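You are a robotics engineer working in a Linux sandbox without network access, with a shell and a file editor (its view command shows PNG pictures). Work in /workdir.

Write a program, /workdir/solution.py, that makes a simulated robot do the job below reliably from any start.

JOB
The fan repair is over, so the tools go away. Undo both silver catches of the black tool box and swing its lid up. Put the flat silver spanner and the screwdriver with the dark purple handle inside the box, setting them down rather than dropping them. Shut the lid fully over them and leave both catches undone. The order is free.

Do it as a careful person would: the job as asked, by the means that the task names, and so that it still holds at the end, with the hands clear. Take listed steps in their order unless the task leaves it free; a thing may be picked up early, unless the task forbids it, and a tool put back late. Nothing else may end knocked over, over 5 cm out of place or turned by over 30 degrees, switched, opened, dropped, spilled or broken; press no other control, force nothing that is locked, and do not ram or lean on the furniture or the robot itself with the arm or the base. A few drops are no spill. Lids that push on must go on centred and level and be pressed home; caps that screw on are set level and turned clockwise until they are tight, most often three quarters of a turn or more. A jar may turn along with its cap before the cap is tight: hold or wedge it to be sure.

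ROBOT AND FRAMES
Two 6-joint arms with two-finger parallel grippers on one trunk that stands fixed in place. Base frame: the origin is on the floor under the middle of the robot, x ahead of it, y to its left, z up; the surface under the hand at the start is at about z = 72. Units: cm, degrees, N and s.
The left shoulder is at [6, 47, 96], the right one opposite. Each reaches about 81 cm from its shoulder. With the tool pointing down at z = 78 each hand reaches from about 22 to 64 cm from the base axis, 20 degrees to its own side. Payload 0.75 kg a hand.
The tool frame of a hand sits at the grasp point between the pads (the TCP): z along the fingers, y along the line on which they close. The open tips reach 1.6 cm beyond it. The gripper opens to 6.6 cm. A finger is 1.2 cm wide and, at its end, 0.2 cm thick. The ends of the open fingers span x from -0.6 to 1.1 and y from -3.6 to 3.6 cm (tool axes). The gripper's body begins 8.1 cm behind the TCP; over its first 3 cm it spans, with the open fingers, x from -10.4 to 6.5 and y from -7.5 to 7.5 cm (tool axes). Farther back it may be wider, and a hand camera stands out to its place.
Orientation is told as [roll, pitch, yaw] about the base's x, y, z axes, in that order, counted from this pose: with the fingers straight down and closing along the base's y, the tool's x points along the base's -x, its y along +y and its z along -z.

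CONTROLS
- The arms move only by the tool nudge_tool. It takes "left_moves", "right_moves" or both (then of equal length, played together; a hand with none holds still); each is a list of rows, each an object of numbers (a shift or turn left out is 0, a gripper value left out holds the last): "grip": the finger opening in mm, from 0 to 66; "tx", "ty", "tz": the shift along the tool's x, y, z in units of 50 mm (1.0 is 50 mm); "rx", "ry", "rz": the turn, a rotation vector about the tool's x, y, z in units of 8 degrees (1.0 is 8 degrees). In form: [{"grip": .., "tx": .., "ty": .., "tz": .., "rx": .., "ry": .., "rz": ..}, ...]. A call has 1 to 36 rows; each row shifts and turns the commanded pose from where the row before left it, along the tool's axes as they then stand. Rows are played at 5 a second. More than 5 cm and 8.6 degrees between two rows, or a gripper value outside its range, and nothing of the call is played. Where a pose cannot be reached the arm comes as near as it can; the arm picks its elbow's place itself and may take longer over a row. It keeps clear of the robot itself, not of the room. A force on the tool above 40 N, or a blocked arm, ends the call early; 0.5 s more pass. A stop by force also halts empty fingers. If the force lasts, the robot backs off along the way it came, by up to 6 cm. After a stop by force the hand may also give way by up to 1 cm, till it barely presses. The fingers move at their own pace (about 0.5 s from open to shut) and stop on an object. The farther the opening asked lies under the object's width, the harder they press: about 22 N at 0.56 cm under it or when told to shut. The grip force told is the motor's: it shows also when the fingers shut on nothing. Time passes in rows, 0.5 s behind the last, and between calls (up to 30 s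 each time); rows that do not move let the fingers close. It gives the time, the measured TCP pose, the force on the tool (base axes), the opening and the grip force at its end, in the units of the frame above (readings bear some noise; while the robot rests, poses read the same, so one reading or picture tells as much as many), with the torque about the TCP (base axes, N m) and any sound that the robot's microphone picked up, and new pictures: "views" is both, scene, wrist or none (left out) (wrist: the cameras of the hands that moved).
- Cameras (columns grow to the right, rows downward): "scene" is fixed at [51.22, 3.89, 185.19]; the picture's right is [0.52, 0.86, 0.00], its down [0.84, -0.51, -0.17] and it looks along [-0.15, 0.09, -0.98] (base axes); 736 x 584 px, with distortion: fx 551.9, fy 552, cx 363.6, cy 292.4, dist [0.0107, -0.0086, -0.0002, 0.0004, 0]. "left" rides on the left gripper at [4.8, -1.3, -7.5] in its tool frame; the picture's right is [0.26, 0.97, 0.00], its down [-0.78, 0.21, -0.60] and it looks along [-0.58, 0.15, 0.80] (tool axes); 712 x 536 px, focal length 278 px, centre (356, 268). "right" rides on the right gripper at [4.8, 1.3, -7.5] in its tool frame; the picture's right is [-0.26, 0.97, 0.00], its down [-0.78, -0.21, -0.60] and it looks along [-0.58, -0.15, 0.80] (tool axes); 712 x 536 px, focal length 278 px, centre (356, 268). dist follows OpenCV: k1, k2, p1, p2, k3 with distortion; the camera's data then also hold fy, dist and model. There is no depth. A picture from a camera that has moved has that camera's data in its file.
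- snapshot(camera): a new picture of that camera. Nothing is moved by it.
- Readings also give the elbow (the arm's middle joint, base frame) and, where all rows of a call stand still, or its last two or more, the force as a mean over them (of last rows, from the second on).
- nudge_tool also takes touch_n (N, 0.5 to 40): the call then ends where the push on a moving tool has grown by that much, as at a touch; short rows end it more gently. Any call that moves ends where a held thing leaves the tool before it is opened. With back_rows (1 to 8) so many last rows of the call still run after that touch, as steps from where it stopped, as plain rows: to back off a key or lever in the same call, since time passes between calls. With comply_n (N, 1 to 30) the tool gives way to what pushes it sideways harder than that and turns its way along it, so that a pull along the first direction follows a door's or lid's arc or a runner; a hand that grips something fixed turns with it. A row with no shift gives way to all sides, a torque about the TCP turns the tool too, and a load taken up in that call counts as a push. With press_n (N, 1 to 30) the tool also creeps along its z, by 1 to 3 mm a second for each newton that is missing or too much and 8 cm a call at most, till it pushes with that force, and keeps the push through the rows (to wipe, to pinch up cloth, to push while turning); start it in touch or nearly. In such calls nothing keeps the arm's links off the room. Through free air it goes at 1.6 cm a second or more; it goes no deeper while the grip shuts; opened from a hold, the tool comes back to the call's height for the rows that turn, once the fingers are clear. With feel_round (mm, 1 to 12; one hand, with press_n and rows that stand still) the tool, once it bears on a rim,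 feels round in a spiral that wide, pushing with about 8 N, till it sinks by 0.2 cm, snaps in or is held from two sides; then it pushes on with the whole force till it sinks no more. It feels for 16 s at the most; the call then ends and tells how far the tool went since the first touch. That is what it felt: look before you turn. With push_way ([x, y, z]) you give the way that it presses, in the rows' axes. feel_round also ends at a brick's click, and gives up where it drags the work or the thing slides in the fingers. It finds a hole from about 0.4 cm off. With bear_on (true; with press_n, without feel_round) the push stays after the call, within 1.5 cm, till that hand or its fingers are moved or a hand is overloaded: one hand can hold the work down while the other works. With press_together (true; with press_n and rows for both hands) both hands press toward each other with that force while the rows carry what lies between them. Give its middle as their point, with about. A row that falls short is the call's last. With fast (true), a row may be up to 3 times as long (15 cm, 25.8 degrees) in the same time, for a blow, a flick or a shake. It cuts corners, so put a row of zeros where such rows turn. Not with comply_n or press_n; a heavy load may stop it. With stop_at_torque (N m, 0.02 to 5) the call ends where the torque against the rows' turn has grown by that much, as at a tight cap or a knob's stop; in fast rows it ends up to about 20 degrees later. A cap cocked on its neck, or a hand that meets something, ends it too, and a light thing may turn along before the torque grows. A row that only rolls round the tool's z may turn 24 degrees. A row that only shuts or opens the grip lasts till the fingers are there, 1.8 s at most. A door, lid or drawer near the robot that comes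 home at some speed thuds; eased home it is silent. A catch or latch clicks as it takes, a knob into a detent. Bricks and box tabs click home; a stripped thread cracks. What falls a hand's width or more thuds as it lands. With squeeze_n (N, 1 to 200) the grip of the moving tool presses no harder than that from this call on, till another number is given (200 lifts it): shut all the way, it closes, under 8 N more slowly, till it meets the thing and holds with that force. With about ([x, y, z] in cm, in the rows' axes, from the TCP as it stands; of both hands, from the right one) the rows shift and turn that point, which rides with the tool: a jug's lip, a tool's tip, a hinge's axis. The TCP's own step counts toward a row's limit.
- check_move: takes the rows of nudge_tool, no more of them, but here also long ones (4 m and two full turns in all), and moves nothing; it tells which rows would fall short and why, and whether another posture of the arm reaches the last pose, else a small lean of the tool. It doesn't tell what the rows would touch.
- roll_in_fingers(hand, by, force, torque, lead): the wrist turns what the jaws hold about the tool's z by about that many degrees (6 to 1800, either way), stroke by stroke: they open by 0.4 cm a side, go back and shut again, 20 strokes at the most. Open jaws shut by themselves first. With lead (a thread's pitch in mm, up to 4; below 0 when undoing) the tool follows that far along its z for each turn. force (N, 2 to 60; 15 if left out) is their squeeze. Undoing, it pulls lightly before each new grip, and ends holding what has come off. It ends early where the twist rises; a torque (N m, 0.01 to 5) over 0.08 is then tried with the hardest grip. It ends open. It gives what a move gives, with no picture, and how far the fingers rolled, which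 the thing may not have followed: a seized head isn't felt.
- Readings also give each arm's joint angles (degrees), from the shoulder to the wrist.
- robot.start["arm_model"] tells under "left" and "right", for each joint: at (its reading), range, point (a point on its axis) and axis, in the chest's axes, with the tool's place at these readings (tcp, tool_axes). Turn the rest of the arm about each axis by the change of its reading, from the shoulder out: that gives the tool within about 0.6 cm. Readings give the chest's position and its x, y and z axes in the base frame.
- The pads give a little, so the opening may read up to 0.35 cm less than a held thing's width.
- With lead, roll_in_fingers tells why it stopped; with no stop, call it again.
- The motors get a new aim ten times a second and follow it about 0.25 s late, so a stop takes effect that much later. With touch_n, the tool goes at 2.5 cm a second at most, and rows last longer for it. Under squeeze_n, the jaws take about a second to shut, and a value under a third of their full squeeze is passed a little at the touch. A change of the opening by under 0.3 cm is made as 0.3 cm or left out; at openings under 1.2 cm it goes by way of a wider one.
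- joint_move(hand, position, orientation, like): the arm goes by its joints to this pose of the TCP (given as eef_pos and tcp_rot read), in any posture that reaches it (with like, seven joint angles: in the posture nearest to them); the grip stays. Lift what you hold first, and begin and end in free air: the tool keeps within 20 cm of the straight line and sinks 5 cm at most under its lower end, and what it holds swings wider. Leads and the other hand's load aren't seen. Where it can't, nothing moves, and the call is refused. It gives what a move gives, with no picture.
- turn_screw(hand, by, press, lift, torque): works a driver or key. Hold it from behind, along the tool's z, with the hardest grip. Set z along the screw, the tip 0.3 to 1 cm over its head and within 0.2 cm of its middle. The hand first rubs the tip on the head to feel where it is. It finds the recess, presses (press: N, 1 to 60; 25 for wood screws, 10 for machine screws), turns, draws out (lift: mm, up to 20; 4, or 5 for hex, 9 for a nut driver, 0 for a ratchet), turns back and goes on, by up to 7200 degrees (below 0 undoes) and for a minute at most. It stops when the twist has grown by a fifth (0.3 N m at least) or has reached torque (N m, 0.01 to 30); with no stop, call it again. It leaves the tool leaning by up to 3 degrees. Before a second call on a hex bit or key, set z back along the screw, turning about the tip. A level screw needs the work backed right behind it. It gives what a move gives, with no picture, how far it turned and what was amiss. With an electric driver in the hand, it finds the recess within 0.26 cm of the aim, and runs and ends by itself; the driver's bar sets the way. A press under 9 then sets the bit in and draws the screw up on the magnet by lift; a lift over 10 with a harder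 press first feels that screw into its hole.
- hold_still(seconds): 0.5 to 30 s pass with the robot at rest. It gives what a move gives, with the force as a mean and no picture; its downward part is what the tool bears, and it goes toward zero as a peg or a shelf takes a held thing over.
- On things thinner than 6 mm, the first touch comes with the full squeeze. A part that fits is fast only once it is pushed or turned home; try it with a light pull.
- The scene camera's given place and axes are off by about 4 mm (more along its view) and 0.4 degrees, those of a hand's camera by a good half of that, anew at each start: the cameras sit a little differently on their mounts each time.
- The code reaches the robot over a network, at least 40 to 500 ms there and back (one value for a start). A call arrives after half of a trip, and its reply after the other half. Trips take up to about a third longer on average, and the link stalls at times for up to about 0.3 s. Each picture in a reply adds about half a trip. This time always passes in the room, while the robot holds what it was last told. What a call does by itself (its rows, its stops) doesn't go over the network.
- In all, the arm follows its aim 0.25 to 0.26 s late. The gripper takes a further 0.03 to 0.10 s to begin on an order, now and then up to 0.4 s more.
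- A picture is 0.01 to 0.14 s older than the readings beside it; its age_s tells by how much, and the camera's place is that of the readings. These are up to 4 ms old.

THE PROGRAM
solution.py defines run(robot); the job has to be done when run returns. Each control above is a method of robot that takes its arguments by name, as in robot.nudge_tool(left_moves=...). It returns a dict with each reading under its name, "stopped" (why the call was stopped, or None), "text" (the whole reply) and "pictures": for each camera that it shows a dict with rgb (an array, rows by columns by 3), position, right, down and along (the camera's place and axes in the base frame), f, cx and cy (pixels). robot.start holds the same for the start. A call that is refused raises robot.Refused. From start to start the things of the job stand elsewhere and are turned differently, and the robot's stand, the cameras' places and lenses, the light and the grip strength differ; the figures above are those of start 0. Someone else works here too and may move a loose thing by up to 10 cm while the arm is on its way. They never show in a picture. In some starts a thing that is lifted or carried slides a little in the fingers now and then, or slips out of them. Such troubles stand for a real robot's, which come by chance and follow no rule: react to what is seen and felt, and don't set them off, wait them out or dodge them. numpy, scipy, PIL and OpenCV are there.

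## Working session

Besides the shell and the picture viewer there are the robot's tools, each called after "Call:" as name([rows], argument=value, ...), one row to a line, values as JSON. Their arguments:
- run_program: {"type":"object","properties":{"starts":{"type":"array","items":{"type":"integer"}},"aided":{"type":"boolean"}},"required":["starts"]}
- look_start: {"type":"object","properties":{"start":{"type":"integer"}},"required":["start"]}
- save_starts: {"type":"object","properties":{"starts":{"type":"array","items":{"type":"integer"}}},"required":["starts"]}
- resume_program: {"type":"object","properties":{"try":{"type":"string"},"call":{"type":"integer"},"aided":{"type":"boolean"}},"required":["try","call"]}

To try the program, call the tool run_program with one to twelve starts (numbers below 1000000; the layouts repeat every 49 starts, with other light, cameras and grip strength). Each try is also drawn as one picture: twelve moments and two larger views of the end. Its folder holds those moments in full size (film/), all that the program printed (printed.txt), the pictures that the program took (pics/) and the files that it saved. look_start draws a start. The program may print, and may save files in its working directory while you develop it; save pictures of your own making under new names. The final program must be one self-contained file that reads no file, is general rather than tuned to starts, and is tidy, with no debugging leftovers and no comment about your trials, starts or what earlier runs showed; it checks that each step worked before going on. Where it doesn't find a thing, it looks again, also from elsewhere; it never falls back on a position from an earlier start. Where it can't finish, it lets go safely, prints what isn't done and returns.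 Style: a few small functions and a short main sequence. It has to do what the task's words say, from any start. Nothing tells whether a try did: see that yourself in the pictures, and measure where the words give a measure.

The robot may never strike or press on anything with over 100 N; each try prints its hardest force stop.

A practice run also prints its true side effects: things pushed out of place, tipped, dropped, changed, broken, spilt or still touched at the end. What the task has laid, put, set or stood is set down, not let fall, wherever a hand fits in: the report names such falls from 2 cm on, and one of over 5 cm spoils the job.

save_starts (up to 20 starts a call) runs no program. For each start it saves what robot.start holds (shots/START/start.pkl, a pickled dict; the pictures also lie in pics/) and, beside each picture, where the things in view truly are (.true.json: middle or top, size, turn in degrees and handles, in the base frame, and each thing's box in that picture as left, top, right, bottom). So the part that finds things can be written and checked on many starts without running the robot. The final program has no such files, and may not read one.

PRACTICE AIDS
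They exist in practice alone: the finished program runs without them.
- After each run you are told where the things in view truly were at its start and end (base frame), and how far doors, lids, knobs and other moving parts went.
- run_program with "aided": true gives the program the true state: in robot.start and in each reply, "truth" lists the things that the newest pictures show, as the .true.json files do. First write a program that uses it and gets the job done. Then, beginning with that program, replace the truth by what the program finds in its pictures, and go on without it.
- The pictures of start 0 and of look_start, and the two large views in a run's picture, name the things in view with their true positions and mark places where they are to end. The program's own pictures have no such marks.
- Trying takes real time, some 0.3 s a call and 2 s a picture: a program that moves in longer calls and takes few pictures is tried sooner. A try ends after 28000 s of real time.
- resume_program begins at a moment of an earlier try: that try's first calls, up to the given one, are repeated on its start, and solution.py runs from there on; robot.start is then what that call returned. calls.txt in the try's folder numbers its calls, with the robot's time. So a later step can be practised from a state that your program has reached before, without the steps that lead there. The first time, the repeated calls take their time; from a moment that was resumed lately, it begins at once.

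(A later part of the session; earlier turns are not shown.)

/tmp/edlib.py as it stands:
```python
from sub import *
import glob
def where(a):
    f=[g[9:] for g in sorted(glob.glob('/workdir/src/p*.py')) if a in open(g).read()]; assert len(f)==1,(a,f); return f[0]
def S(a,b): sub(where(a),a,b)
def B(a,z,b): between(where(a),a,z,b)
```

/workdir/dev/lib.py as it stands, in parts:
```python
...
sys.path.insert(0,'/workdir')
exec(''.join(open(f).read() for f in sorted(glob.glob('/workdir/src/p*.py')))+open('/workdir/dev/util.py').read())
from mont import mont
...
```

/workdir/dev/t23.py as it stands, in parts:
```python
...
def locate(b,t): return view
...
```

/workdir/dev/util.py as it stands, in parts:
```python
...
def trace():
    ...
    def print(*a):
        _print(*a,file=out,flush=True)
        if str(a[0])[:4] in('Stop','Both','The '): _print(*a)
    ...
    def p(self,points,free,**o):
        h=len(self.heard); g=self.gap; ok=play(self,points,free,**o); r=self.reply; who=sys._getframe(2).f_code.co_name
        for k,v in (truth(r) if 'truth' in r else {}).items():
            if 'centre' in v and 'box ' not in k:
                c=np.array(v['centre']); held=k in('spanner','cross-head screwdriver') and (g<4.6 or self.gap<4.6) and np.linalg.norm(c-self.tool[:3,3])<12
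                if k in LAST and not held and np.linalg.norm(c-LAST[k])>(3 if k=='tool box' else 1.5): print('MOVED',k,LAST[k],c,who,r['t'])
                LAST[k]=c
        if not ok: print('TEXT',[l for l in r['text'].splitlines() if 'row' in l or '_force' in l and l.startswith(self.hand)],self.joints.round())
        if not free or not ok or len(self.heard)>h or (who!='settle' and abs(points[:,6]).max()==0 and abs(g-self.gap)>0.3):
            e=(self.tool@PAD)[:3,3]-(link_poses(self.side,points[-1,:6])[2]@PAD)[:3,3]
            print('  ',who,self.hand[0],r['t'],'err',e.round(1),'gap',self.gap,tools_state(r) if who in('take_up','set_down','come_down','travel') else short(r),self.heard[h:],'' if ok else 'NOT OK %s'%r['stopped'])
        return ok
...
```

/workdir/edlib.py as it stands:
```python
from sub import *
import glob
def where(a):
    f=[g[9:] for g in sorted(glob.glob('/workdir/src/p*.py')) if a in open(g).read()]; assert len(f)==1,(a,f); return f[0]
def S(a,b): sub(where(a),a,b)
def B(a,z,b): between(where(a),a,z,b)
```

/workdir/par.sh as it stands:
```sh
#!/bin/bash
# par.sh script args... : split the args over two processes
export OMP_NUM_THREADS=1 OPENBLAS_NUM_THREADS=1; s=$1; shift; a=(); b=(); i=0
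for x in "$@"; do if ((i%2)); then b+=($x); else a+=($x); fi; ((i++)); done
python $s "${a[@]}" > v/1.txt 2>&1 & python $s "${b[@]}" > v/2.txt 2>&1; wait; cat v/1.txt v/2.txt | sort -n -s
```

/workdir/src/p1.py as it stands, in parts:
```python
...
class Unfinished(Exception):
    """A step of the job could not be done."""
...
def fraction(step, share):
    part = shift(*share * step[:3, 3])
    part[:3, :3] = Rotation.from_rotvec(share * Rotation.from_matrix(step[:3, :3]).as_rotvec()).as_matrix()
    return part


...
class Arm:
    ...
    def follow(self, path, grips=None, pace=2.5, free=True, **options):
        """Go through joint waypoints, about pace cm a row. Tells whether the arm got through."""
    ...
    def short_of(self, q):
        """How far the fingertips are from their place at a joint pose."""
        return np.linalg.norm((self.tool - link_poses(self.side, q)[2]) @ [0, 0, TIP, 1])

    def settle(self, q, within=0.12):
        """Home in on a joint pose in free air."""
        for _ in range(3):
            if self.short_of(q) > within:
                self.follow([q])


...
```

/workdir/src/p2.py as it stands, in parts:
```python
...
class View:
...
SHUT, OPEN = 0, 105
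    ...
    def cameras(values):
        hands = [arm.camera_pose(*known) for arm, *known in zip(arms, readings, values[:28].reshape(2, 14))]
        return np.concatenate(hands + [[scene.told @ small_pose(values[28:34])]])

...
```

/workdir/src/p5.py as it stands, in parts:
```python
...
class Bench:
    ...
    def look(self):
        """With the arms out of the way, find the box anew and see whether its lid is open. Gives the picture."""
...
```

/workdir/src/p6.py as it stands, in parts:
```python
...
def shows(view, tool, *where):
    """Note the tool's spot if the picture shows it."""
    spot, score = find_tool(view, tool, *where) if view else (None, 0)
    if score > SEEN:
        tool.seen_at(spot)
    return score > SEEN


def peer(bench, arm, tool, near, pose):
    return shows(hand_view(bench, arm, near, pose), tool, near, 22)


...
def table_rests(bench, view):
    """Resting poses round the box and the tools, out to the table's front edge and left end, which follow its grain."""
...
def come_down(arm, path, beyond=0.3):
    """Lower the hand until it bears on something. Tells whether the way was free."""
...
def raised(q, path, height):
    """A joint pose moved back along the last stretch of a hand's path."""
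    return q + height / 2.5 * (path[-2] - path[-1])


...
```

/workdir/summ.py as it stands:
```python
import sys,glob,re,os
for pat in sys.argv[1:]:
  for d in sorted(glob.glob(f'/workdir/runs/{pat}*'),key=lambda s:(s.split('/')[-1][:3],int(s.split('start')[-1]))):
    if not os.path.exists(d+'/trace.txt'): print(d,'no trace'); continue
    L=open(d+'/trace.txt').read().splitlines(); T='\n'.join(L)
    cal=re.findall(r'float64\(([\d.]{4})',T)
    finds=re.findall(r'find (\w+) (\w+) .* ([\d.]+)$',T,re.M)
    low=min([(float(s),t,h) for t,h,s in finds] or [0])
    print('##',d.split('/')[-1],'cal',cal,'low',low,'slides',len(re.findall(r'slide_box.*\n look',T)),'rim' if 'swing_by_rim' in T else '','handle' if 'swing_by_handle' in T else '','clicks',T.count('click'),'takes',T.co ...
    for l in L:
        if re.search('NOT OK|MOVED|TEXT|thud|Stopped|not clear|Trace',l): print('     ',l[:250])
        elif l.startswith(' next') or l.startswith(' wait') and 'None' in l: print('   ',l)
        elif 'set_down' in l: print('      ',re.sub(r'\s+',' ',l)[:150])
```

View /workdir/v/a.png

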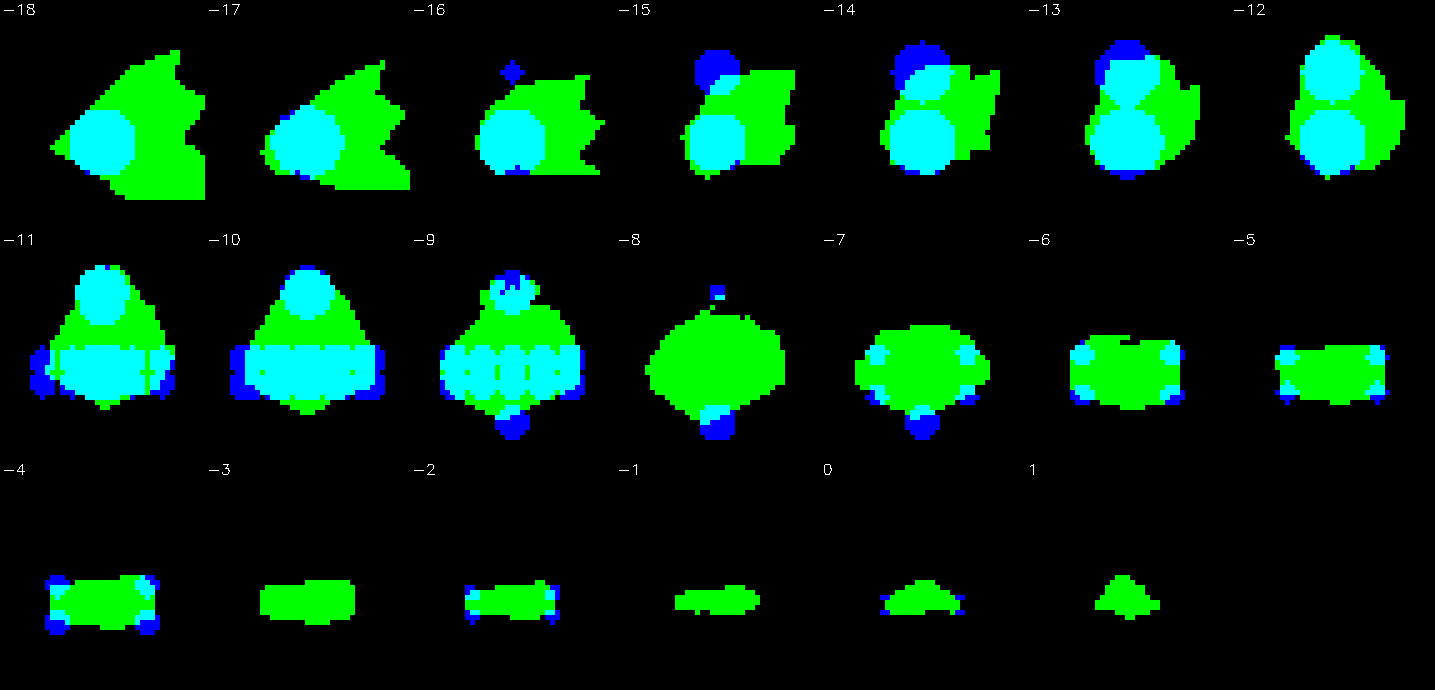

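```bash
cd /workdir && python - <<'E'
import glob,re,numpy as np
R=[];S=[]
for f in sorted(glob.glob('runs/03[2-9]*/trace.txt')):
    L=open(f).read().splitlines()
    for i,l in enumerate(L):
        if l.startswith('   come_down') and i+1<len(L):
            e=np.array(re.search(r'err \[(.*?)\]',l)[1].split(),float)+[0,0,-.3]; g=float(re.search(r'gap ([\d.]+)',l)[1])
            if 'take_up' in L[i+1]:
                j=i+1
                while j+1<len(L) and ('take_up' in L[j+1] or 'MOVED' in L[j+1]): j+=1
                R.append((round(np.linalg.norm(e),1),e.round(1).tolist(),g>4,re.search(r'gap ([\d.]+)',L[j])[1],f[5:16]))
            else: S.append((round(np.linalg.norm(e),1),e.round(1).tolist(),g,f[5:16]))
print(len(R),len(S))
for r in sorted(R)[-14:]: print(r)
print([r for r in R if float(r[3])<1])
for r in sorted(S)[-8:]: print(r)
E
```

```text
Traceback (most recent call last):
  File "<stdin>", line 11, in <module>
TypeError: 'NoneType' object is not subscriptable
```

```bash
cd /workdir && cat > dev/t49.py <<'E'
import glob,re,sys,numpy as np
R=[];S=[]
for f in sorted(glob.glob(f'runs/{sys.argv[1]}*/trace.txt')):
    L=[l for l in open(f).read().splitlines() if not l.startswith(('MOVED','TEXT'))]
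    for i,l in enumerate(L):
        if l.startswith('   come_down') and i+1<len(L):
            e=np.array(re.search(r'err \[(.*?)\]',l)[1].split(),float)+[0,0,-.3]; g=float(re.search(r'gap ([\d.]+)',l)[1])
            if 'take_up' in L[i+1]:
                j=i+1
                while j+1<len(L) and 'take_up' in L[j+1]: j+=1
                R.append((round(float(np.linalg.norm(e)),1),e.round(1).tolist(),g>4,re.search(r'gap ([\d.]+)',L[j])[1],f[5:16]))
            else: S.append((round(float(np.linalg.norm(e)),1),e.round(1).tolist(),g,f[5:16]))
print(len(R),len(S))
for r in sorted(R)[-14:]: print(r)
print([r for r in R if float(r[3])<1])
for r in sorted(S)[-8:]: print(r)
E
python dev/t49.py '03[2-9]'
```

```text
158 151
(0.6, [0.2, 0.5, 0.3], True, '2.57', '038_start5/')
(0.6, [0.3, -0.4, 0.4], False, '3.3', '033_start20')
(0.6, [0.4, 0.2, 0.4], True, '2.5', '039_start28')
(0.6, [0.4, 0.4, 0.2], True, '2.49', '036_start20')
(0.7, [-0.1, 0.4, 0.6], True, '2.83', '037_start10')
(0.7, [0.4, 0.5, 0.2], False, '0.0', '037_start10')
(1.0, [0.8, -0.1, 0.6], True, '2.85', '036_start24')
(1.3, [0.3, -0.2, 1.3], True, '0.0', '039_start32')
(1.5, [0.4, 0.7, 1.3], True, '2.47', '038_start17')
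(1.6, [0.2, 0.0, 1.6], True, '0.0', '034_start24')
(1.7, [0.3, -0.1, 1.7], True, '0.0', '039_start32')
(2.5, [0.6, 0.0, 2.4], True, '0.0', '034_start24')
(2.5, [0.8, -0.1, 2.4], True, '0.0', '034_start24')
(2.7, [0.8, -0.1, 2.6], True, '0.0', '034_start24')
[(1.6, [0.2, 0.0, 1.6], True, '0.0', '034_start24'), (2.5, [0.6, 0.0, 2.4], True, '0.0', '034_start24'), (2.7, [0.8, -0.1, 2.6], True, '0.0', '034_start24'), (2.5, [0.8, -0.1, 2.4], True, '0.0', '034_start24'), (0.5, [0.3, -0.4, -0.1], False, '0.0', '034_start35'), (0.5, [0.2, 0.4, 0.2], False, '0.0', '036_start20'), (0.2, [0.2, 0.0, -0.1], False, '0.0', '036_start29'), (0.2, [0.1, 0.1, 0.1], False, '0.0', '037_start1/'), (0.7, [0.4, 0.5, 0.2], False, '0.0', '037_start10'), (0.4, [-0.3, -0.2, 0.0], False, '0.0', '038_start10'), (0.0, [0.0, 0.0, 0.0], False, '0.0', '038_start18'), (1.7, [0.3, -0.1, 1.7], True, '0.0', '039_start32'), (1.3, [0.3, -0.2, 1.3], True, '0.0', '039_start32')]
(4.7, [-0.1, 0.3, 4.7], 4.38, '034_start24')
(4.9, [-0.3, 0.1, 4.9], 4.35, '034_start24')
(5.5, [-0.2, 0.0, 5.5], 4.47, '034_start24')
(5.9, [-0.2, 0.0, 5.9], 4.41, '034_start24')
(6.3, [0.0, 0.0, 6.3], 4.44, '034_start24')
(6.4, [-0.3, 0.1, 6.4], 4.44, '034_start24')
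(6.8, [-0.1, 0.2, 6.8], 4.41, '034_start24')
(7.0, [-0.1, 0.2, 7.0], 4.41, '034_start24')
```

```bash
cd /workdir && cat > /tmp/ed.py <<'E'
from edlib import *
S('''    balls += [(x, y, -9.8, 1.8) for x in (-1.2, 1.2) for y in (-5.9, -3, 0, 3, 5.9)]
''','''    balls += [(x, y, -9.8, 1.8) for x in (-1.2, 1.2) for y in (-5.9, -3, 0, 3, 5.9)]
    balls += [(x, j * y, z, 1.25) for x, y, z in ((-9.5, 1, -11), (-0.5, gap / 2 + 2.7, -8)) for j in (-1, 1)]
''')
S("guard - 0.2)","guard - 0.5)")
S('''        if free:
            self.command = self.command @ fraction(slip, 0.8''','''        if "out of reach" in self.reply["text"]:        # the remaining rows were not played
            self.command = self.command @ slip
        elif free:
            self.command = self.command @ fraction(slip, 0.8''')
B('def come_down','def go_up','''def come_down(arm, path, within, beyond=0.3):
    """Lower the hand until it bears on something. Tells whether that is near enough to the path's end."""
    if arm.follow(path[1:-1], pace=1.5) and arm.short_of(path[-2]) < 1.3:
        arm.settle(path[-2], 0.15)
        arm.follow([raised(path[-1], path, -beyond)], pace=0.5, free=False)
        if arm.short_of(path[-1]) < within:
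            return True
    arm.jams.append(arm.tool)
    return False


''')
S("come_down(arm, path, 0.3 + deeper)","come_down(arm, path, 1.15, 0.3 + deeper)")
S("(come_down(arm, path) or anyhow)","(come_down(arm, path, 2.2) or anyhow)")
B('def locate','def lies_inside','''def locate(bench, tool):
    """Find a tool in the scene picture, or else with the hands' cameras.

    Gives the scene picture, or nothing if the open lid may be hiding the tool."""
    view = bench.look()
    if shows(view, tool):
        return view
    places = [bench.box, *itertools.product((28, 42, 56), range(-30, 56, 14))]
    for near in places if tool.spot is None else [tool.spot] + places:
        if any(peer(bench, arm, tool, near, arm.joints) for arm in bench.arms[::1 if near[1] > 0 else -1]):
            return bench.look()
    if bench.lid == SHUT:
        raise Unfinished(f"the {tool.name} was not found")
    return None


def find_tools(bench):
    for tool in bench.tools:
        view = locate(bench, tool)
    bench.table_rests = table_rests(bench, view)


''')
E
PYTHONPATH=/workdir python /tmp/ed.py
python - <<'E'
s=open('/workdir/dev/util.py').read()
s=s.replace("        if not ok: print('TEXT'","        if 'out of reach' in r['text']: print('SHORT',who,r['t'],len(points),[l[60:170] for l in r['text'].splitlines() if 'out of reach' in l])\n        if not ok: print('TEXT'")
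open('/workdir/dev/util.py','w').write(s)
s=open('/workdir/summ.py').read().replace("NOT OK|","NOT OK|SHORT|"); open('/workdir/summ.py','w').write(s)
E
./mk.sh e20; nohup ./par.sh dev/t23.py $(seq 0 39) > v/all.txt 2>&1 &
sleep 570; cat v/1.txt v/2.txt | sort -n
```

```text
0 88s | S sc r 40,10>0 28,12,-120 | open | O sp l -30,0>-20 BOX 0,-2,150 | O sc l 10,10>0 30,18,40 | O sc r -20,15>10 BOX -2,6,90
1 51s | open | O sp l -20,3>-10 BOX -0,-1,150 | O sc l -20,-40>30 BOX -2,5,75
2 77s | SLIDE | S sc r 10,25>0 28,-4,100 | open | O sp l 0,0>30 BOX 0,-2,30 | O sc r 10,0>10 BOX -2,6,90
3 51s | S sc l 0,10>0 36,28,60 | open | O sp l -20,0>-20 BOX -0,-2,150 | O sc l -20,0>30 BOX -2,4,75
4 26s | open | O sp l -20,0>-20 BOX 0,-2,165 | O sc r 10,25>10 BOX -2,6,90
5 43s | open | O sp l 0,0>0 46,22,40 | O sp l -20,0>-30 BOX 0,-3,165 | O sc r 30,5>-10 BOX 0,-1,-30
6 44s | S sc l 0,-10>0 44,24,-120 | open | O sp l 10,0>0 BOX 0,9,105 | O sc l -20,0>-20 BOX 1,-2,-45
7 84s | open | O sp l 10,0>0 28,6,-160 | O sp r 10,0>0 BOX -0,-1,150 | O sc r 20,-15>0 BOX -0,-1,-30
8 52s | open | O sp l -10,0>0 54,34,80 | O sp l -20,0>-20 BOX 0,-2,150 | O sc r -10,-30>-10 BOX 3,-2,-60
9 34s | S sc r 20,15>0 30,-16,-60 | open | O sp l -20,0>-20 BOX 0,-2,165 | O sc r 10,-5>10 BOX -2,6,90
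10 73s | S sc r 0,15>0 30,-26,-60 | open | O sp l 0,0>0 30,8,-80 | O sp r 20,0>10 BOX 0,-2,150 | O sc r 0,-10>20 BOX -2,5,75
11 70s | S sc l 10,5>0 42,24,-140 | open | O sp l 0,-9>0 28,4,60 | O sp r -10,0>10 BOX 0,0,165 | O sc l 0,0>0 30,8,60 | O sc r -10,5>-20 BOX 1,-2,-45
12 43s | S sc l 10,-10>0 46,26,-160 | open | O sp l -10,-3>0 BOX 0,9,-90 | O sc l -10,0>-30 BOX 0,-2,-30
13 37s | open | O sp l 10,0>0 30,20,-120 | O sp l -20,0>-20 BOX 0,-2,165 | O sc l -30,5>20 BOX -2,3,90
14 35s | S sc l 0,35>0 48,34,100 | open | O sp l 20,0>10 BOX 0,-1,-30 | O sc l -20,0>30 BOX -2,6,75
15 34s | open | O sp l -10,0>0 30,12,-100 | O sp r 20,0>10 BOX 0,-2,150 | O sc r 10,10>10 BOX -2,4,75
16 39s | S sc l 0,-5>0 42,28,-140 | open | O sp l -20,0>-20 BOX -0,-1,-30 | O sc l -10,0>-10 BOX 1,-1,-45
17 20s | open | O sp l 0,0>0 36,0,-100 | O sp r 10,0>10 BOX -1,9,105 | O sc r 10,35>-30 BOX 0,-2,-30
18 58s | S sc l 0,0>0 48,32,100 | open | O sp l -10,0>0 42,36,100 | O sp l -20,0>-20 BOX 0,-2,165 | O sc l -10,0>0 32,12,40 | O sc r -10,0>-20 BOX 1,-2,-45
19 23s | S sc l 0,20>0 44,32,-160 | open | O sp l -20,0>-10 BOX 0,-2,150 | O sc l -10,0>30 BOX -3,4,75
21 43s | open | O sp l 0,0>0 36,2,-100 | O sp r 10,0>10 BOX 0,9,105 | O sc l 0,-5>0 36,6,80 | O sc r -10,0>-10 BOX -2,6,-105
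23 40s | open | O sp l -10,0>0 34,10,60 | O sp r -20,0>-10 BOX -3,2,-120 | O sc r 10,-5>10 BOX -2,6,90
25 33s | S sp l 20,0>0 36,-10,120 | S sp r 10,0>0 36,-22,-100 | open | O sp r 20,0>10 BOX -3,2,60 | O sc r 0,-10>-20 BOX 1,-2,-45
```

```bash
cd /workdir && sleep 500; cat v/1.txt v/2.txt | sort -n | tail -n +20
```

```text
19 23s | S sc l 0,20>0 44,32,-160 | open | O sp l -20,0>-10 BOX 0,-2,150 | O sc l -10,0>30 BOX -3,4,75
20 63s | S sp l -40,3>0 42,-2,-100 | S sp r 10,0>0 58,-50,-80 | S sc r 0,0>0 52,-50,100 | open | O sp r 10,0>0 BOX -0,-1,150 | O sc r 0,0>10 BOX -2,5,75
21 43s | open | O sp l 0,0>0 36,2,-100 | O sp r 10,0>10 BOX 0,9,105 | O sc l 0,-5>0 36,6,80 | O sc r -10,0>-10 BOX -2,6,-105
22 36s | open | O sp l -10,0>0 30,4,-40 | O sp r -10,0>10 BOX 0,0,165 | O sc r 10,0>20 BOX -3,5,75
23 40s | open | O sp l -10,0>0 34,10,60 | O sp r -20,0>-10 BOX -3,2,-120 | O sc r 10,-5>10 BOX -2,6,90
24 43s | S sc l -10,-25>0 44,34,100 | open | O sp l 10,0>0 BOX 0,9,105 | O sc l -10,0>-30 BOX 0,-2,-30
25 33s | S sp l 20,0>0 36,-10,120 | S sp r 10,0>0 36,-22,-100 | open | O sp r 20,0>10 BOX -3,2,60 | O sc r 0,-10>-20 BOX 1,-2,-45
26 108s | S sc r 30,5>0 30,8,-100 | SLIDE | open | O sp l 0,0>0 28,16,80 | O sp r -30,0>10 BOX -1,-7,90 | O sc l 0,0>0 38,14,20 | O sc r -30,15>20 BOX 0,-3,75
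27 67s | S sc l 0,-5>0 46,34,100 | open | O sp l -10,0>0 28,-8,-100 | O sp r 10,0>10 BOX 0,-2,165 | O sc l 0,0>10 30,8,-100 | O sc r 20,15>10 BOX -2,4,75
28 25s | S sc l 10,0>0 38,28,0 | open | O sp l 10,0>-30 BOX -3,2,-120 | O sc l -10,15>30 BOX -3,4,75
29 34s | S sc l 0,15>0 50,42,80 | open | O sp l 30,0>10 BOX 0,7,105 | O sc l -30,0>20 BOX -3,3,-120
30 21s | open | O sp l -30,0>-20 BOX 0,-2,150 | O sc r -10,0>-10 BOX 1,6,-75
31 28s | open | O sp l -10,0>30 BOX -3,3,60 | O sc l -10,10>30 BOX -3,4,75
32 23s | open | O sp l -10,0>20 BOX -3,2,60 | O sc l -20,20>10 BOX -2,6,90
33 40s | S sc r 0,30>10 34,-22,-80 | open | O sp l -20,0>10 36,12,-140 | O sp r 30,0>0 BOX -3,-1,60 | O sc r 0,5>20 BOX -2,5,75
34 31s | S sc l 0,15>0 44,34,-160 | open | O sp l -10,0>20 BOX -3,2,75 | O sc l -20,0>10 BOX -2,6,90
35 53s | S sc r 0,30>0 32,-24,-80 | open | O sp l 0,0>0 34,10,-120 | O sp r 20,0>10 BOX 0,-1,150 | O sc r 0,0>20 BOX -2,4,75
36 15s | open | O sp l -30,0>-20 BOX 0,-2,150 | O sc r -10,0>-10 BOX 1,6,-75
37 24s | open | O sp l 20,0>20 BOX 0,-2,-15 | O sc r 10,15>10 BOX -2,6,90
38 26s | open | O sp l 10,-3>-20 BOX -3,2,-105 | O sc r 10,5>10 BOX -2,6,90
39 18s | open | O sp l -30,0>-20 BOX 0,-2,150 | O sc r -10,-30>-10 BOX 1,6,-75
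```

Call:
run_program(starts=[32,2,0,26,10,33,14,6], aided=true)

```text
start 32: the program ran to its end; ended at 381 s after 107 calls; force stops 0; side effects: none; picture: runs/043_start32/film.png
truly, at the start (base frame, cm): left tool box catch middle [35.4, 10.4, 84.3], turned to 0.0 degrees (shut 0.0, open 100.0); right tool box catch middle [40.1, -11.5, 84.3], turned to 0.0 degrees (shut 0.0, open 100.0); tool box lid middle [48.7, 1.8, 88.7], turned to -0.0 degrees (shut 0.0, open 105.0); spanner middle [35.0, 55.1, 72.4], turned -113.0 degrees; tool box middle [48.8, 1.8, 78.1], turned -78.0 degrees; cross-head screwdriver middle [26.5, 27.9, 73.5], turned 68.0 degrees
truly, at the end (base frame, cm): left tool box catch middle [34.0, 11.0, 81.4], turned to 100.0 degrees (shut 0.0, open 100.0); right tool box catch middle [38.3, -11.0, 81.4], turned to 100.0 degrees (shut 0.0, open 100.0); tool box lid middle [48.4, 2.4, 88.7], turned to -0.0 degrees (shut 0.0, open 105.0); spanner middle [52.5, 1.2, 72.8], turned -107.0 degrees; tool box middle [48.4, 2.4, 78.1], turned -79.0 degrees; cross-head screwdriver middle [49.4, -4.3, 73.7], turned -85.0 degrees
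truly, parts that move: left tool box catch turns from 0 (shut) to 100 (open) degrees: 0 at the start, 0 to 100 on the way, 100 at the end; right tool box catch turns from 0 (shut) to 100 (open) degrees: 0 at the start, 0 to 100 on the way, 100 at the end; tool box lid turns from 0 (shut) to 105 (open) degrees: -0 at the start, -0 to 105 on the way, -0 at the end; right table drawer slides from 0 (shut) to 300 (open) mm: 0 at the start, 0 to 0 on the way, 0 at the end; left table drawer slides from 0 (shut) to 300 (open) mm: 0 at the start, 0 to 0 on the way, 0 at the end; rim ring clip turns from 0 (shut) to 80 (open) degrees: 80 at the start, 80 to 80 on the way, 80 at the end
Both tools are in the box, the lid is shut and the catches are undone.

start 2: the program ran to its end; ended at 498 s after 154 calls; force stops 0; side effects: none; picture: runs/043_start2/film.png
truly, at the start (base frame, cm): left tool box catch middle [34.6, 6.2, 84.3], turned to 0.0 degrees (shut 0.0, open 100.0); right tool box catch middle [34.6, -16.2, 84.3], turned to 0.0 degrees (shut 0.0, open 100.0); tool box lid middle [45.8, -5.0, 88.7], turned to -0.0 degrees (shut 0.0, open 105.0); spanner middle [29.5, 29.8, 72.4], turned 149.0 degrees; tool box middle [45.9, -5.0, 78.1], turned -90.0 degrees; cross-head screwdriver middle [31.7, 2.9, 73.5], turned -89.0 degrees
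truly, at the end (base frame, cm): left tool box catch middle [32.9, 5.8, 81.4], turned to 100.0 degrees (shut 0.0, open 100.0); right tool box catch middle [33.3, -16.6, 81.4], turned to 100.0 degrees (shut 0.0, open 100.0); tool box lid middle [45.5, -5.2, 88.7], turned to -0.0 degrees (shut 0.0, open 105.0); spanner middle [49.3, -7.2, 72.8], turned -118.0 degrees; tool box middle [45.6, -5.2, 78.1], turned -89.0 degrees; cross-head screwdriver middle [46.8, -11.6, 74.1], turned -90.0 degrees
truly, parts that move: left tool box catch turns from 0 (shut) to 100 (open) degrees: 0 at the start, 0 to 100 on the way, 100 at the end; right tool box catch turns from 0 (shut) to 100 (open) degrees: 0 at the start, 0 to 100 on the way, 100 at the end; tool box lid turns from 0 (shut) to 105 (open) degrees: -0 at the start, -0 to 105 on the way, -0 at the end; rim ring clip turns from 0 (shut) to 80 (open) degrees: 80 at the start, 80 to 80 on the way, 80 at the end
Both tools are in the box, the lid is shut and the catches are undone.

start 0: the program ran to its end; ended at 452 s after 128 calls; force stops 0; side effects: none; picture: runs/043_start0/film.png
truly, at the start (base frame, cm): left tool box catch middle [34.6, 1.2, 84.3], turned to 0.0 degrees (shut 0.0, open 100.0); right tool box catch middle [34.6, -21.2, 84.3], turned to 0.0 degrees (shut 0.0, open 100.0); tool box lid middle [45.8, -10.0, 88.7], turned to -0.0 degrees (shut 0.0, open 105.0); spanner middle [35.7, 32.0, 72.4], turned -126.0 degrees; tool box middle [45.9, -10.0, 78.1], turned -90.0 degrees; cross-head screwdriver middle [27.9, -8.3, 73.5], turned -88.0 degrees
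truly, at the end (base frame, cm): left tool box catch middle [33.0, 0.7, 81.4], turned to 100.0 degrees (shut 0.0, open 100.0); right tool box catch middle [33.5, -21.7, 81.4], turned to 100.0 degrees (shut 0.0, open 100.0); tool box lid middle [45.7, -10.3, 88.7], turned to -0.0 degrees (shut 0.0, open 105.0); spanner middle [45.5, -8.9, 72.8], turned 152.0 degrees; tool box middle [45.7, -10.3, 78.1], turned -89.0 degrees; cross-head screwdriver middle [48.8, -13.5, 74.3], turned -104.0 degrees
truly, parts that move: left tool box catch turns from 0 (shut) to 100 (open) degrees: 0 at the start, 0 to 100 on the way, 100 at the end; right tool box catch turns from 0 (shut) to 100 (open) degrees: 0 at the start, 0 to 100 on the way, 100 at the end; tool box lid turns from 0 (shut) to 105 (open) degrees: -0 at the start, -0 to 105 on the way, -0 at the end; rim ring clip turns from 0 (shut) to 80 (open) degrees: 80 at the start, 80 to 80 on the way, 80 at the end
Both tools are in the box, the lid is shut and the catches are undone.

start 26: the program ran to its end; ended at 748 s after 211 calls; force stops 0; side effects: none; picture: runs/043_start26/film.png
truly, at the start (base frame, cm): left tool box catch middle [59.1, -31.1, 84.3], turned to 0.0 degrees (shut 0.0, open 100.0); right tool box catch middle [60.7, -8.7, 84.3], turned to 0.0 degrees (shut 0.0, open 100.0); tool box lid middle [48.7, -19.1, 88.7], turned to -0.0 degrees (shut 0.0, open 105.0); spanner middle [41.3, 23.0, 72.4], turned -147.0 degrees; tool box middle [48.6, -19.1, 78.1], turned 86.0 degrees; cross-head screwdriver middle [26.7, -14.8, 73.5], turned 67.0 degrees
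truly, at the end (base frame, cm): left tool box catch middle [59.5, -31.9, 81.4], turned to 100.0 degrees (shut 0.0, open 100.0); right tool box catch middle [62.9, -9.7, 81.4], turned to 100.0 degrees (shut 0.0, open 100.0); tool box lid middle [48.9, -18.9, 88.7], turned to -0.0 degrees (shut 0.0, open 105.0); spanner middle [49.6, -20.5, 72.8], turned -39.0 degrees; tool box middle [48.8, -18.9, 78.1], turned 81.0 degrees; cross-head screwdriver middle [45.4, -21.7, 74.7], turned -127.0 degrees
truly, parts that move: left tool box catch turns from 0 (shut) to 100 (open) degrees: 0 at the start, 0 to 100 on the way, 100 at the end; right tool box catch turns from 0 (shut) to 100 (open) degrees: 0 at the start, 0 to 100 on the way, 100 at the end; tool box lid turns from 0 (shut) to 105 (open) degrees: -0 at the start, -0 to 105 on the way, -0 at the end
Both tools are in the box, the lid is shut and the catches are undone.

start 10: the program ran to its end; ended at 488 s after 153 calls; force stops 0; side effects: none; picture: runs/043_start10/film.png
truly, at the start (base frame, cm): left tool box catch middle [40.5, -1.6, 84.3], turned to 0.0 degrees (shut 0.0, open 100.0); right tool box catch middle [39.3, -24.0, 84.3], turned to 0.0 degrees (shut 0.0, open 100.0); tool box lid middle [51.1, -13.4, 88.7], turned to -0.0 degrees (shut 0.0, open 105.0); spanner middle [32.4, 26.3, 72.4], turned -5.0 degrees; tool box middle [51.2, -13.4, 78.1], turned -93.0 degrees; cross-head screwdriver middle [30.8, -8.3, 73.5], turned -118.0 degrees
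truly, at the end (base frame, cm): left tool box catch middle [38.4, -1.9, 81.4], turned to 100.0 degrees (shut 0.0, open 100.0); right tool box catch middle [37.7, -24.3, 81.4], turned to 100.0 degrees (shut 0.0, open 100.0); tool box lid middle [50.5, -13.5, 88.7], turned to -0.0 degrees (shut 0.0, open 105.0); spanner middle [51.9, -11.8, 72.8], turned -20.0 degrees; tool box middle [50.6, -13.5, 78.1], turned -92.0 degrees; cross-head screwdriver middle [53.3, -19.4, 73.6], turned -91.0 degrees
truly, parts that move: left tool box catch turns from 0 (shut) to 100 (open) degrees: 0 at the start, 0 to 100 on the way, 100 at the end; right tool box catch turns from 0 (shut) to 100 (open) degrees: 0 at the start, 0 to 100 on the way, 100 at the end; tool box lid turns from 0 (shut) to 105 (open) degrees: -0 at the start, -0 to 105 on the way, -0 at the end; right table drawer slides from 0 (shut) to 300 (open) mm: 0 at the start, 0 to 0 on the way, 0 at the end
Both tools are in the box, the lid is shut and the catches are undone.

start 33: the program ran to its end; ended at 582 s after 178 calls; force stops 0; side effects: none; picture: runs/043_start33/film.png
truly, at the start (base frame, cm): left tool box catch middle [39.4, -1.5, 84.3], turned to 0.0 degrees (shut 0.0, open 100.0); right tool box catch middle [42.0, -23.7, 84.3], turned to 0.0 degrees (shut 0.0, open 100.0); tool box lid middle [51.8, -11.3, 88.7], turned to -0.0 degrees (shut 0.0, open 105.0); spanner middle [50.8, 26.7, 72.4], turned -98.0 degrees; tool box middle [51.9, -11.3, 78.1], turned -83.0 degrees; cross-head screwdriver middle [35.0, -3.9, 73.5], turned -90.0 degrees
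truly, at the end (base frame, cm): left tool box catch middle [38.3, -1.7, 81.4], turned to 100.0 degrees (shut 0.0, open 100.0); right tool box catch middle [41.0, -23.9, 81.4], turned to 100.0 degrees (shut 0.0, open 100.0); tool box lid middle [52.0, -11.3, 88.7], turned to -0.0 degrees (shut 0.0, open 105.0); spanner middle [55.9, -11.9, 72.8], turned 68.0 degrees; tool box middle [52.1, -11.3, 78.1], turned -83.0 degrees
truly, parts that move: left tool box catch turns from 0 (shut) to 100 (open) degrees: 0 at the start, 0 to 100 on the way, 100 at the end; right tool box catch turns from 0 (shut) to 100 (open) degrees: 0 at the start, 0 to 100 on the way, 100 at the end; tool box lid turns from 0 (shut) to 105 (open) degrees: -0 at the start, -0 to 105 on the way, -0 at the end; right table drawer slides from 0 (shut) to 300 (open) mm: 0 at the start, 0 to 0 on the way, 0 at the end
Both tools are in the box, the lid is shut and the catches are undone.

start 14: the program ran to its end; ended at 472 s after 136 calls; force stops 0; side effects: none; picture: runs/043_start14/film.png
truly, at the start (base frame, cm): left tool box catch middle [36.4, 6.9, 84.3], turned to 0.0 degrees (shut 0.0, open 100.0); right tool box catch middle [35.8, -15.5, 84.3], turned to 0.0 degrees (shut 0.0, open 100.0); tool box lid middle [47.3, -4.6, 88.7], turned to -0.0 degrees (shut 0.0, open 105.0); spanner middle [32.4, 37.3, 72.4], turned -89.0 degrees; tool box middle [47.4, -4.6, 78.1], turned -91.0 degrees; cross-head screwdriver middle [32.8, -0.7, 73.5], turned -94.0 degrees
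truly, at the end (base frame, cm): left tool box catch middle [34.1, 6.3, 81.4], turned to 100.0 degrees (shut 0.0, open 100.0); right tool box catch middle [34.2, -16.1, 81.4], turned to 100.0 degrees (shut 0.0, open 100.0); tool box lid middle [46.6, -4.8, 88.7], turned to -0.0 degrees (shut 0.0, open 105.0); spanner middle [47.2, -5.0, 72.8], turned 151.0 degrees; tool box middle [46.7, -4.8, 78.1], turned -90.0 degrees; cross-head screwdriver middle [51.3, -7.3, 73.7], turned -107.0 degrees
truly, parts that move: left tool box catch turns from 0 (shut) to 100 (open) degrees: 0 at the start, 0 to 100 on the way, 100 at the end; right tool box catch turns from 0 (shut) to 100 (open) degrees: 0 at the start, 0 to 100 on the way, 100 at the end; tool box lid turns from 0 (shut) to 105 (open) degrees: -0 at the start, -0 to 105 on the way, -0 at the end
Both tools are in the box, the lid is shut and the catches are undone.

start 6: the program ran to its end; ended at 612 s after 189 calls; force stops 0; side effects: none; picture: runs/043_start6/film.png
truly, at the start (base frame, cm): left tool box catch middle [58.8, -18.1, 84.3], turned to 0.0 degrees (shut 0.0, open 100.0); right tool box catch middle [57.1, 4.2, 84.3], turned to 0.0 degrees (shut 0.0, open 100.0); tool box lid middle [46.8, -7.8, 88.7], turned to -0.0 degrees (shut 0.0, open 105.0); spanner middle [28.7, 28.6, 72.4], turned 39.0 degrees; tool box middle [46.7, -7.8, 78.1], turned 94.0 degrees; cross-head screwdriver middle [25.4, 2.3, 73.5], turned -85.0 degrees
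truly, at the end (base frame, cm): left tool box catch middle [59.8, -16.4, 81.4], turned to 100.0 degrees (shut 0.0, open 100.0); right tool box catch middle [56.1, 5.7, 81.4], turned to 100.0 degrees (shut 0.0, open 100.0); tool box lid middle [45.7, -7.4, 88.7], turned to -0.0 degrees (shut 0.0, open 105.0); spanner middle [45.4, -9.2, 72.8], turned 174.0 degrees; tool box middle [45.6, -7.4, 78.1], turned 100.0 degrees; cross-head screwdriver middle [44.9, -0.4, 73.7], turned -66.0 degrees
truly, parts that move: left tool box catch turns from 0 (shut) to 100 (open) degrees: 0 at the start, 0 to 100 on the way, 100 at the end; right tool box catch turns from 0 (shut) to 100 (open) degrees: 0 at the start, 0 to 100 on the way, 100 at the end; tool box lid turns from 0 (shut) to 105 (open) degrees: -0 at the start, -0 to 105 on the way, -0 at the end; right table drawer slides from 0 (shut) to 300 (open) mm: 0 at the start, 0 to 0 on the way, 0 at the end; rim ring clip turns from 0 (shut) to 80 (open) degrees: 80 at the start, 80 to 80 on the way, 80 at the end
Both tools are in the box, the lid is shut and the catches are undone.
```

```bash
cd /workdir && python summ.py 043 | cut -c1-200 | uniq -c | cut -c7-; python dev/t49.py 043
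```

```text
1 ## 043_start0 cal ['0.59'] low (0.51, 'scr', 'None') slides 0 rim  clicks 2 takes 6 sets 3
1      next scr l [0 0] 10 -> [38. 20. 72.] -160 0 27s
1         set_down l 173.7 err [ 0.1 -0.2 0.1] gap 4.37 ner [35.7, 32.0, 72.4] -126.0 t1 ver [38.2, 18.7, 73.3] -161.0 t30 
1      next spa l [-30   0] 0 -> [46.2 -8.1 72.4] -29 -20 6s
1         set_down l 334.9 err [-0. -0.4 0.4] gap 3.27 ner [45.3, -8.8, 72.8] 151.0 t1 ver [38.2, 18.7, 73.3] -161.0 t30 
1      next scr l [-30   0] 0 -> [ 48.3 -12.5  72.4] -104 30 14s
1         set_down l 394.6 err [ 0.4 -0.1 0.4] gap 4.33 ner [45.2, -8.8, 72.8] 151.0 t1 ver [48.4, -13.5, 74.3] -104.0 t45 
1 ## 043_start2 cal ['0.57'] low (0.54, 'scr', 'None') slides 0 rim  clicks 2 takes 8 sets 4
1      next scr r [ 40 180] 40 -> [26. 10. 72.] -59 0 13s
1         set_down r 175.5 err [0. 0.3 0.2] gap 4.43 ner [29.5, 29.8, 72.4] 149.0 t1 ver [25.8, 10.3, 73.3] -61.0 t30 
1      next scr l [  0 180] -30 -> [38. 24. 72.] -140 0 10s
1         set_down l 230.8 err [ 0.3 -0.1 0.1] gap 4.39 ner [29.5, 29.8, 72.4] 149.0 t1 ver [38.6, 24.1, 73.3] -142.0 t30 
1      next spa l [-10 180] 0 -> [48.7 -6.7 72.4] -118 30 7s
1         set_down l 385.2 err [ 0.3 -0.1 0.3] gap 3.31 ner [49.1, -7.2, 72.8] -119.0 t1 ver [38.6, 24.1, 73.3] -142.0 t30 
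1      next scr l [-30   0] 0 -> [ 46.8 -11.2  72.4] -89 10 8s
1         set_down l 444.0 err [ 0. -0.2 0.2] gap 4.43 ner [49.1, -7.2, 72.8] -119.0 t1 ver [46.6, -11.6, 74.1] -90.0 t30 
1 ## 043_start6 cal ['0.60'] low (0.52, 'scr', 'None') slides 4  handle clicks 2 takes 6 sets 3
1      next scr l [0 0] -10 -> [40. 22. 72.] -160 0 31s
1         set_down l 180.3 err [ 0.1 0.1 -0.1] gap 4.4 ner [28.7, 28.6, 72.4] 39.0 t1 ver [40.0, 22.0, 73.3] -162.0 t30 
1      next spa l [-20   0] 0 -> [45.7 -9.1 72.4] -5 -30 5s
1         set_down l 491.0 err [-0. -0.5 0.4] gap 3.33 ner [45.6, -9.4, 72.8] 175.0 t1 ver [40.0, 22.0, 73.3] -162.0 t30 
1      next scr l [0 0] 0 -> [44.2 -0.2 72.4] -65 0 6s
1         set_down l 549.8 err [ 0.4 -0.3 0.4] gap 4.34 ner [45.6, -9.4, 72.8] 175.0 t1 ver [45.0, -0.7, 73.7] -66.0 t30 
1 ## 043_start10 cal ['0.81'] low (0.59, 'scr', 'None') slides 0 rim  clicks 2 takes 8 sets 4
1      next scr r [  0 180] 20 -> [ 30. -26.  72.] -59 0 18s
1         set_down r 170.4 err [0.1 0.3 0. ] gap 4.39 ner [32.4, 26.3, 72.4] -5.0 t1 ver [31.3, -25.9, 73.3] -60.0 t30 
1      next spa l [0 0] 0 -> [30.  6. 72.] -80 0 9s
1         set_down l 331.9 err [ 0.2 -0.4 0.2] gap 3.28 ner [30.2, 6.1, 72.4] -79.0 t1 ver [31.1, -26.1, 73.3] -59.0 t30 
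1      next spa r [ 10 180] 0 -> [ 50.7 -12.4  72.4] -17 10 5s
1         set_down r 386.9 err [0.4 0.2 0.2] gap 3.25 ner [51.8, -11.7, 72.8] -20.0 t1 ver [31.1, -26.1, 73.3] -59.0 t30 
1      next scr r [-10   0] 0 -> [ 52.4 -19.9  72.4] -92 10 4s
1         set_down r 436.0 err [0.3 0.2 0. ] gap 4.39 ner [51.8, -11.7, 72.8] -20.0 t1 ver [53.1, -19.4, 73.6] -91.0 t29 
1 ## 043_start14 cal ['0.65'] low (0.61, 'spa', 'l') slides 0 rim  clicks 2 takes 6 sets 3
1      next scr l [0 0] 35 -> [48. 36. 72.] 100 0 26s
1         set_down l 184.8 err [ 0. 0. -0.1] gap 4.37 ner [32.4, 37.3, 72.4] -89.0 t1 ver [48.3, 35.4, 73.3] 99.0 t90 
1      next spa l [-20   0] 0 -> [47.  -4.4 72.4] -30 -10 6s
1         set_down l 352.1 err [ 0.1 -0.2 0. ] gap 3.33 ner [47.2, -4.9, 72.8] 151.0 t1 ver [48.3, 35.4, 73.3] 99.0 t90 
1      next scr l [-10   0] 0 -> [51.  -6.  72.4] -105 30 7s
1         set_down l 412.7 err [ 0.4 -0.3 0.4] gap 4.33 ner [47.2, -4.9, 72.8] 151.0 t1 ver [51.3, -7.3, 73.7] -107.0 t90 
1          swing_by_rim r 459.4 err [-0.  -0.1 -0.3] gap 6.59 l 100.0 r 100.0 lid -0.0 box [46.7, -4.8, 78.1] -90.0 t0 heard: thud 
1 ## 043_start26 cal ['0.61'] low (0.72, 'spa', 'r') slides 5  handle clicks 2 takes 8 sets 4
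1      next scr r [30  0] 5 -> [30.  8. 72.] -100 0 21s
1         set_down r 193.3 err [0.1 0.2 0.2] gap 4.41 ner [41.3, 23.0, 72.4] -147.0 t1 ver [30.7, 7.4, 73.3] -98.0 t30 
1       MOVED tool box [ 47.7 -19.   78.1] [ 38.8 -19.3  78.1] slide_box 281.0
1       MOVED tool box [ 38.8 -19.3  78.1] [ 47.7 -19.2  78.1] slide_box 332.7
1      wait spa None 9s
1      wait spa None 13s
1      wait spa None 9s
1      next spa l [0 0] 0 -> [28. 12. 72.] -100 0 6s
1         set_down l 511.5 err [-0. -0.1 -0. ] gap 3.29 ner [27.9, 12.1, 72.4] -99.0 t1 ver [31.3, 7.3, 73.3] -97.0 t30 
1      next spa r [ 20 180] 0 -> [ 50.6 -19.6  72.4] -43 10 9s
1         set_down r 581.0 err [0.4 0.2 0.2] gap 3.25 ner [51.4, -20.4, 72.8] -44.0 t1 ver [31.3, 7.3, 73.3] -97.0 t30 
1      next scr r [ 20 180] 20 -> [ 47.4 -20.4  72.4] -133 -20 12s
1         set_down r 664.1 err [ 0. 0.2 -0.1] gap 4.37 ner [51.4, -20.4, 72.8] -44.0 t1 ver [47.0, -21.3, 74.7] -132.0 t91 
1       MOVED tape measure [46.6 -9.7 75.7] [ 44.4 -10.   75.7] slide_box 739.3
1       MOVED pliers [ 55.6 -11.9  73.2] [ 53.6 -11.6  73.2] slide_box 739.3
1 ## 043_start32 cal ['0.57'] low (0.44, 'scr', 'None') slides 0 rim  clicks 2 takes 4 sets 2
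1      next spa l [ 10 180] 0 -> [51.7  1.5 72.4] 71 -20 4s
1         set_down l 268.4 err [ 0.4 -0.2 0.2] gap 3.24 ner [52.4, 1.4, 72.8] -108.0 t1 ver [26.5, 27.9, 73.5] 68.0 t0 
1      next scr l [-20   0] 15 -> [49.6 -3.4 72.4] -78 0 17s
1         set_down l 328.8 err [ 0.1 -0.4 0.1] gap 4.35 ner [52.5, 1.2, 72.8] -107.0 t1 ver [49.3, -4.4, 73.7] -85.0 t30 
1 ## 043_start33 cal ['0.69'] low (0.69, 'scr', 'None') slides 0 rim  clicks 2 takes 10 sets 4
1      wait spa None 7s
1      next scr r [  0 180] 30 -> [ 34. -22.  72.] -80 10 19s
1         set_down r 173.5 err [0.3 0. 0. ] gap 4.37 ner [50.8, 26.7, 72.4] -98.0 t1 ver [34.9, -22.2, 73.3] -80.0 t30 
1      wait spa None 8s
1      next spa l [-30 180] 0 -> [36. 10. 72.] -140 10 7s
1         set_down l 361.6 err [ 0.1 -0.1 0. ] gap 3.29 ner [35.8, 9.8, 72.4] 41.0 t1 ver [34.9, -22.2, 73.3] -80.0 t30 
1      next spa r [20  0] 0 -> [ 55.7 -12.6  72.4] -113 10 14s
1      next spa r [ 20 180] 0 -> [ 55.7 -12.6  72.4] -113 10 8s
1         set_down r 465.3 err [0.3 0.2 0.3] gap 3.29 ner [55.8, -11.9, 72.8] 68.0 t1 ver [34.9, -22.2, 73.3] -80.0 t30 
1      next scr r [0 0] 5 -> [ 54.3 -17.3  72.4] -83 10 12s
1         set_down r 526.8 err [0.1 0. 0.1] gap 4.37 ner [55.8, -11.9, 72.8] 68.0 t1 ver [54.3, -16.9, 74.3] -83.0 t20 
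28 27
(0.3, [-0.1, 0.3, 0.0], False, '1.24', '043_start10')
(0.3, [-0.1, 0.3, 0.1], True, '2.85', '043_start33')
(0.3, [0.0, 0.2, -0.2], False, '1.24', '043_start26')
(0.3, [0.0, 0.3, 0.0], False, '1.26', '043_start33')
(0.3, [0.1, 0.3, 0.1], True, '2.48', '043_start26')
(0.3, [0.2, -0.2, -0.1], True, '2.74', '043_start14')
(0.3, [0.2, -0.2, 0.1], True, '2.81', '043_start2/')
(0.3, [0.2, -0.1, 0.2], True, '2.67', '043_start32')
(0.3, [0.3, 0.1, 0.0], True, '2.77', '043_start33')
(0.4, [0.0, -0.3, 0.3], True, '2.48', '043_start14')
(0.4, [0.0, 0.2, 0.3], True, '2.79', '043_start10')
(0.4, [0.2, 0.3, 0.1], True, '2.75', '043_start10')
(0.5, [0.3, -0.1, 0.4], True, '2.48', '043_start2/')
(0.9, [-0.4, 0.6, 0.5], True, '2.66', '043_start2/')
[(0.2, [0.0, 0.2, -0.1], False, '0.0', '043_start33')]
(0.5, [0.3, -0.3, 0.3], 2.58, '043_start0/')
(0.5, [0.3, -0.2, 0.3], 1.26, '043_start2/')
(0.8, [0.4, 0.4, 0.5], 2.85, '043_start33')
(0.8, [0.4, 0.4, 0.6], 2.48, '043_start26')
(0.9, [-0.1, 0.6, 0.7], 1.24, '043_start10')
(1.3, [0.5, -0.1, 1.2], 2.48, '043_start14')
(1.5, [0.8, -0.4, 1.2], 2.48, '043_start2/')
(1.7, [0.1, 0.8, 1.5], 2.56, '043_start2/')
```

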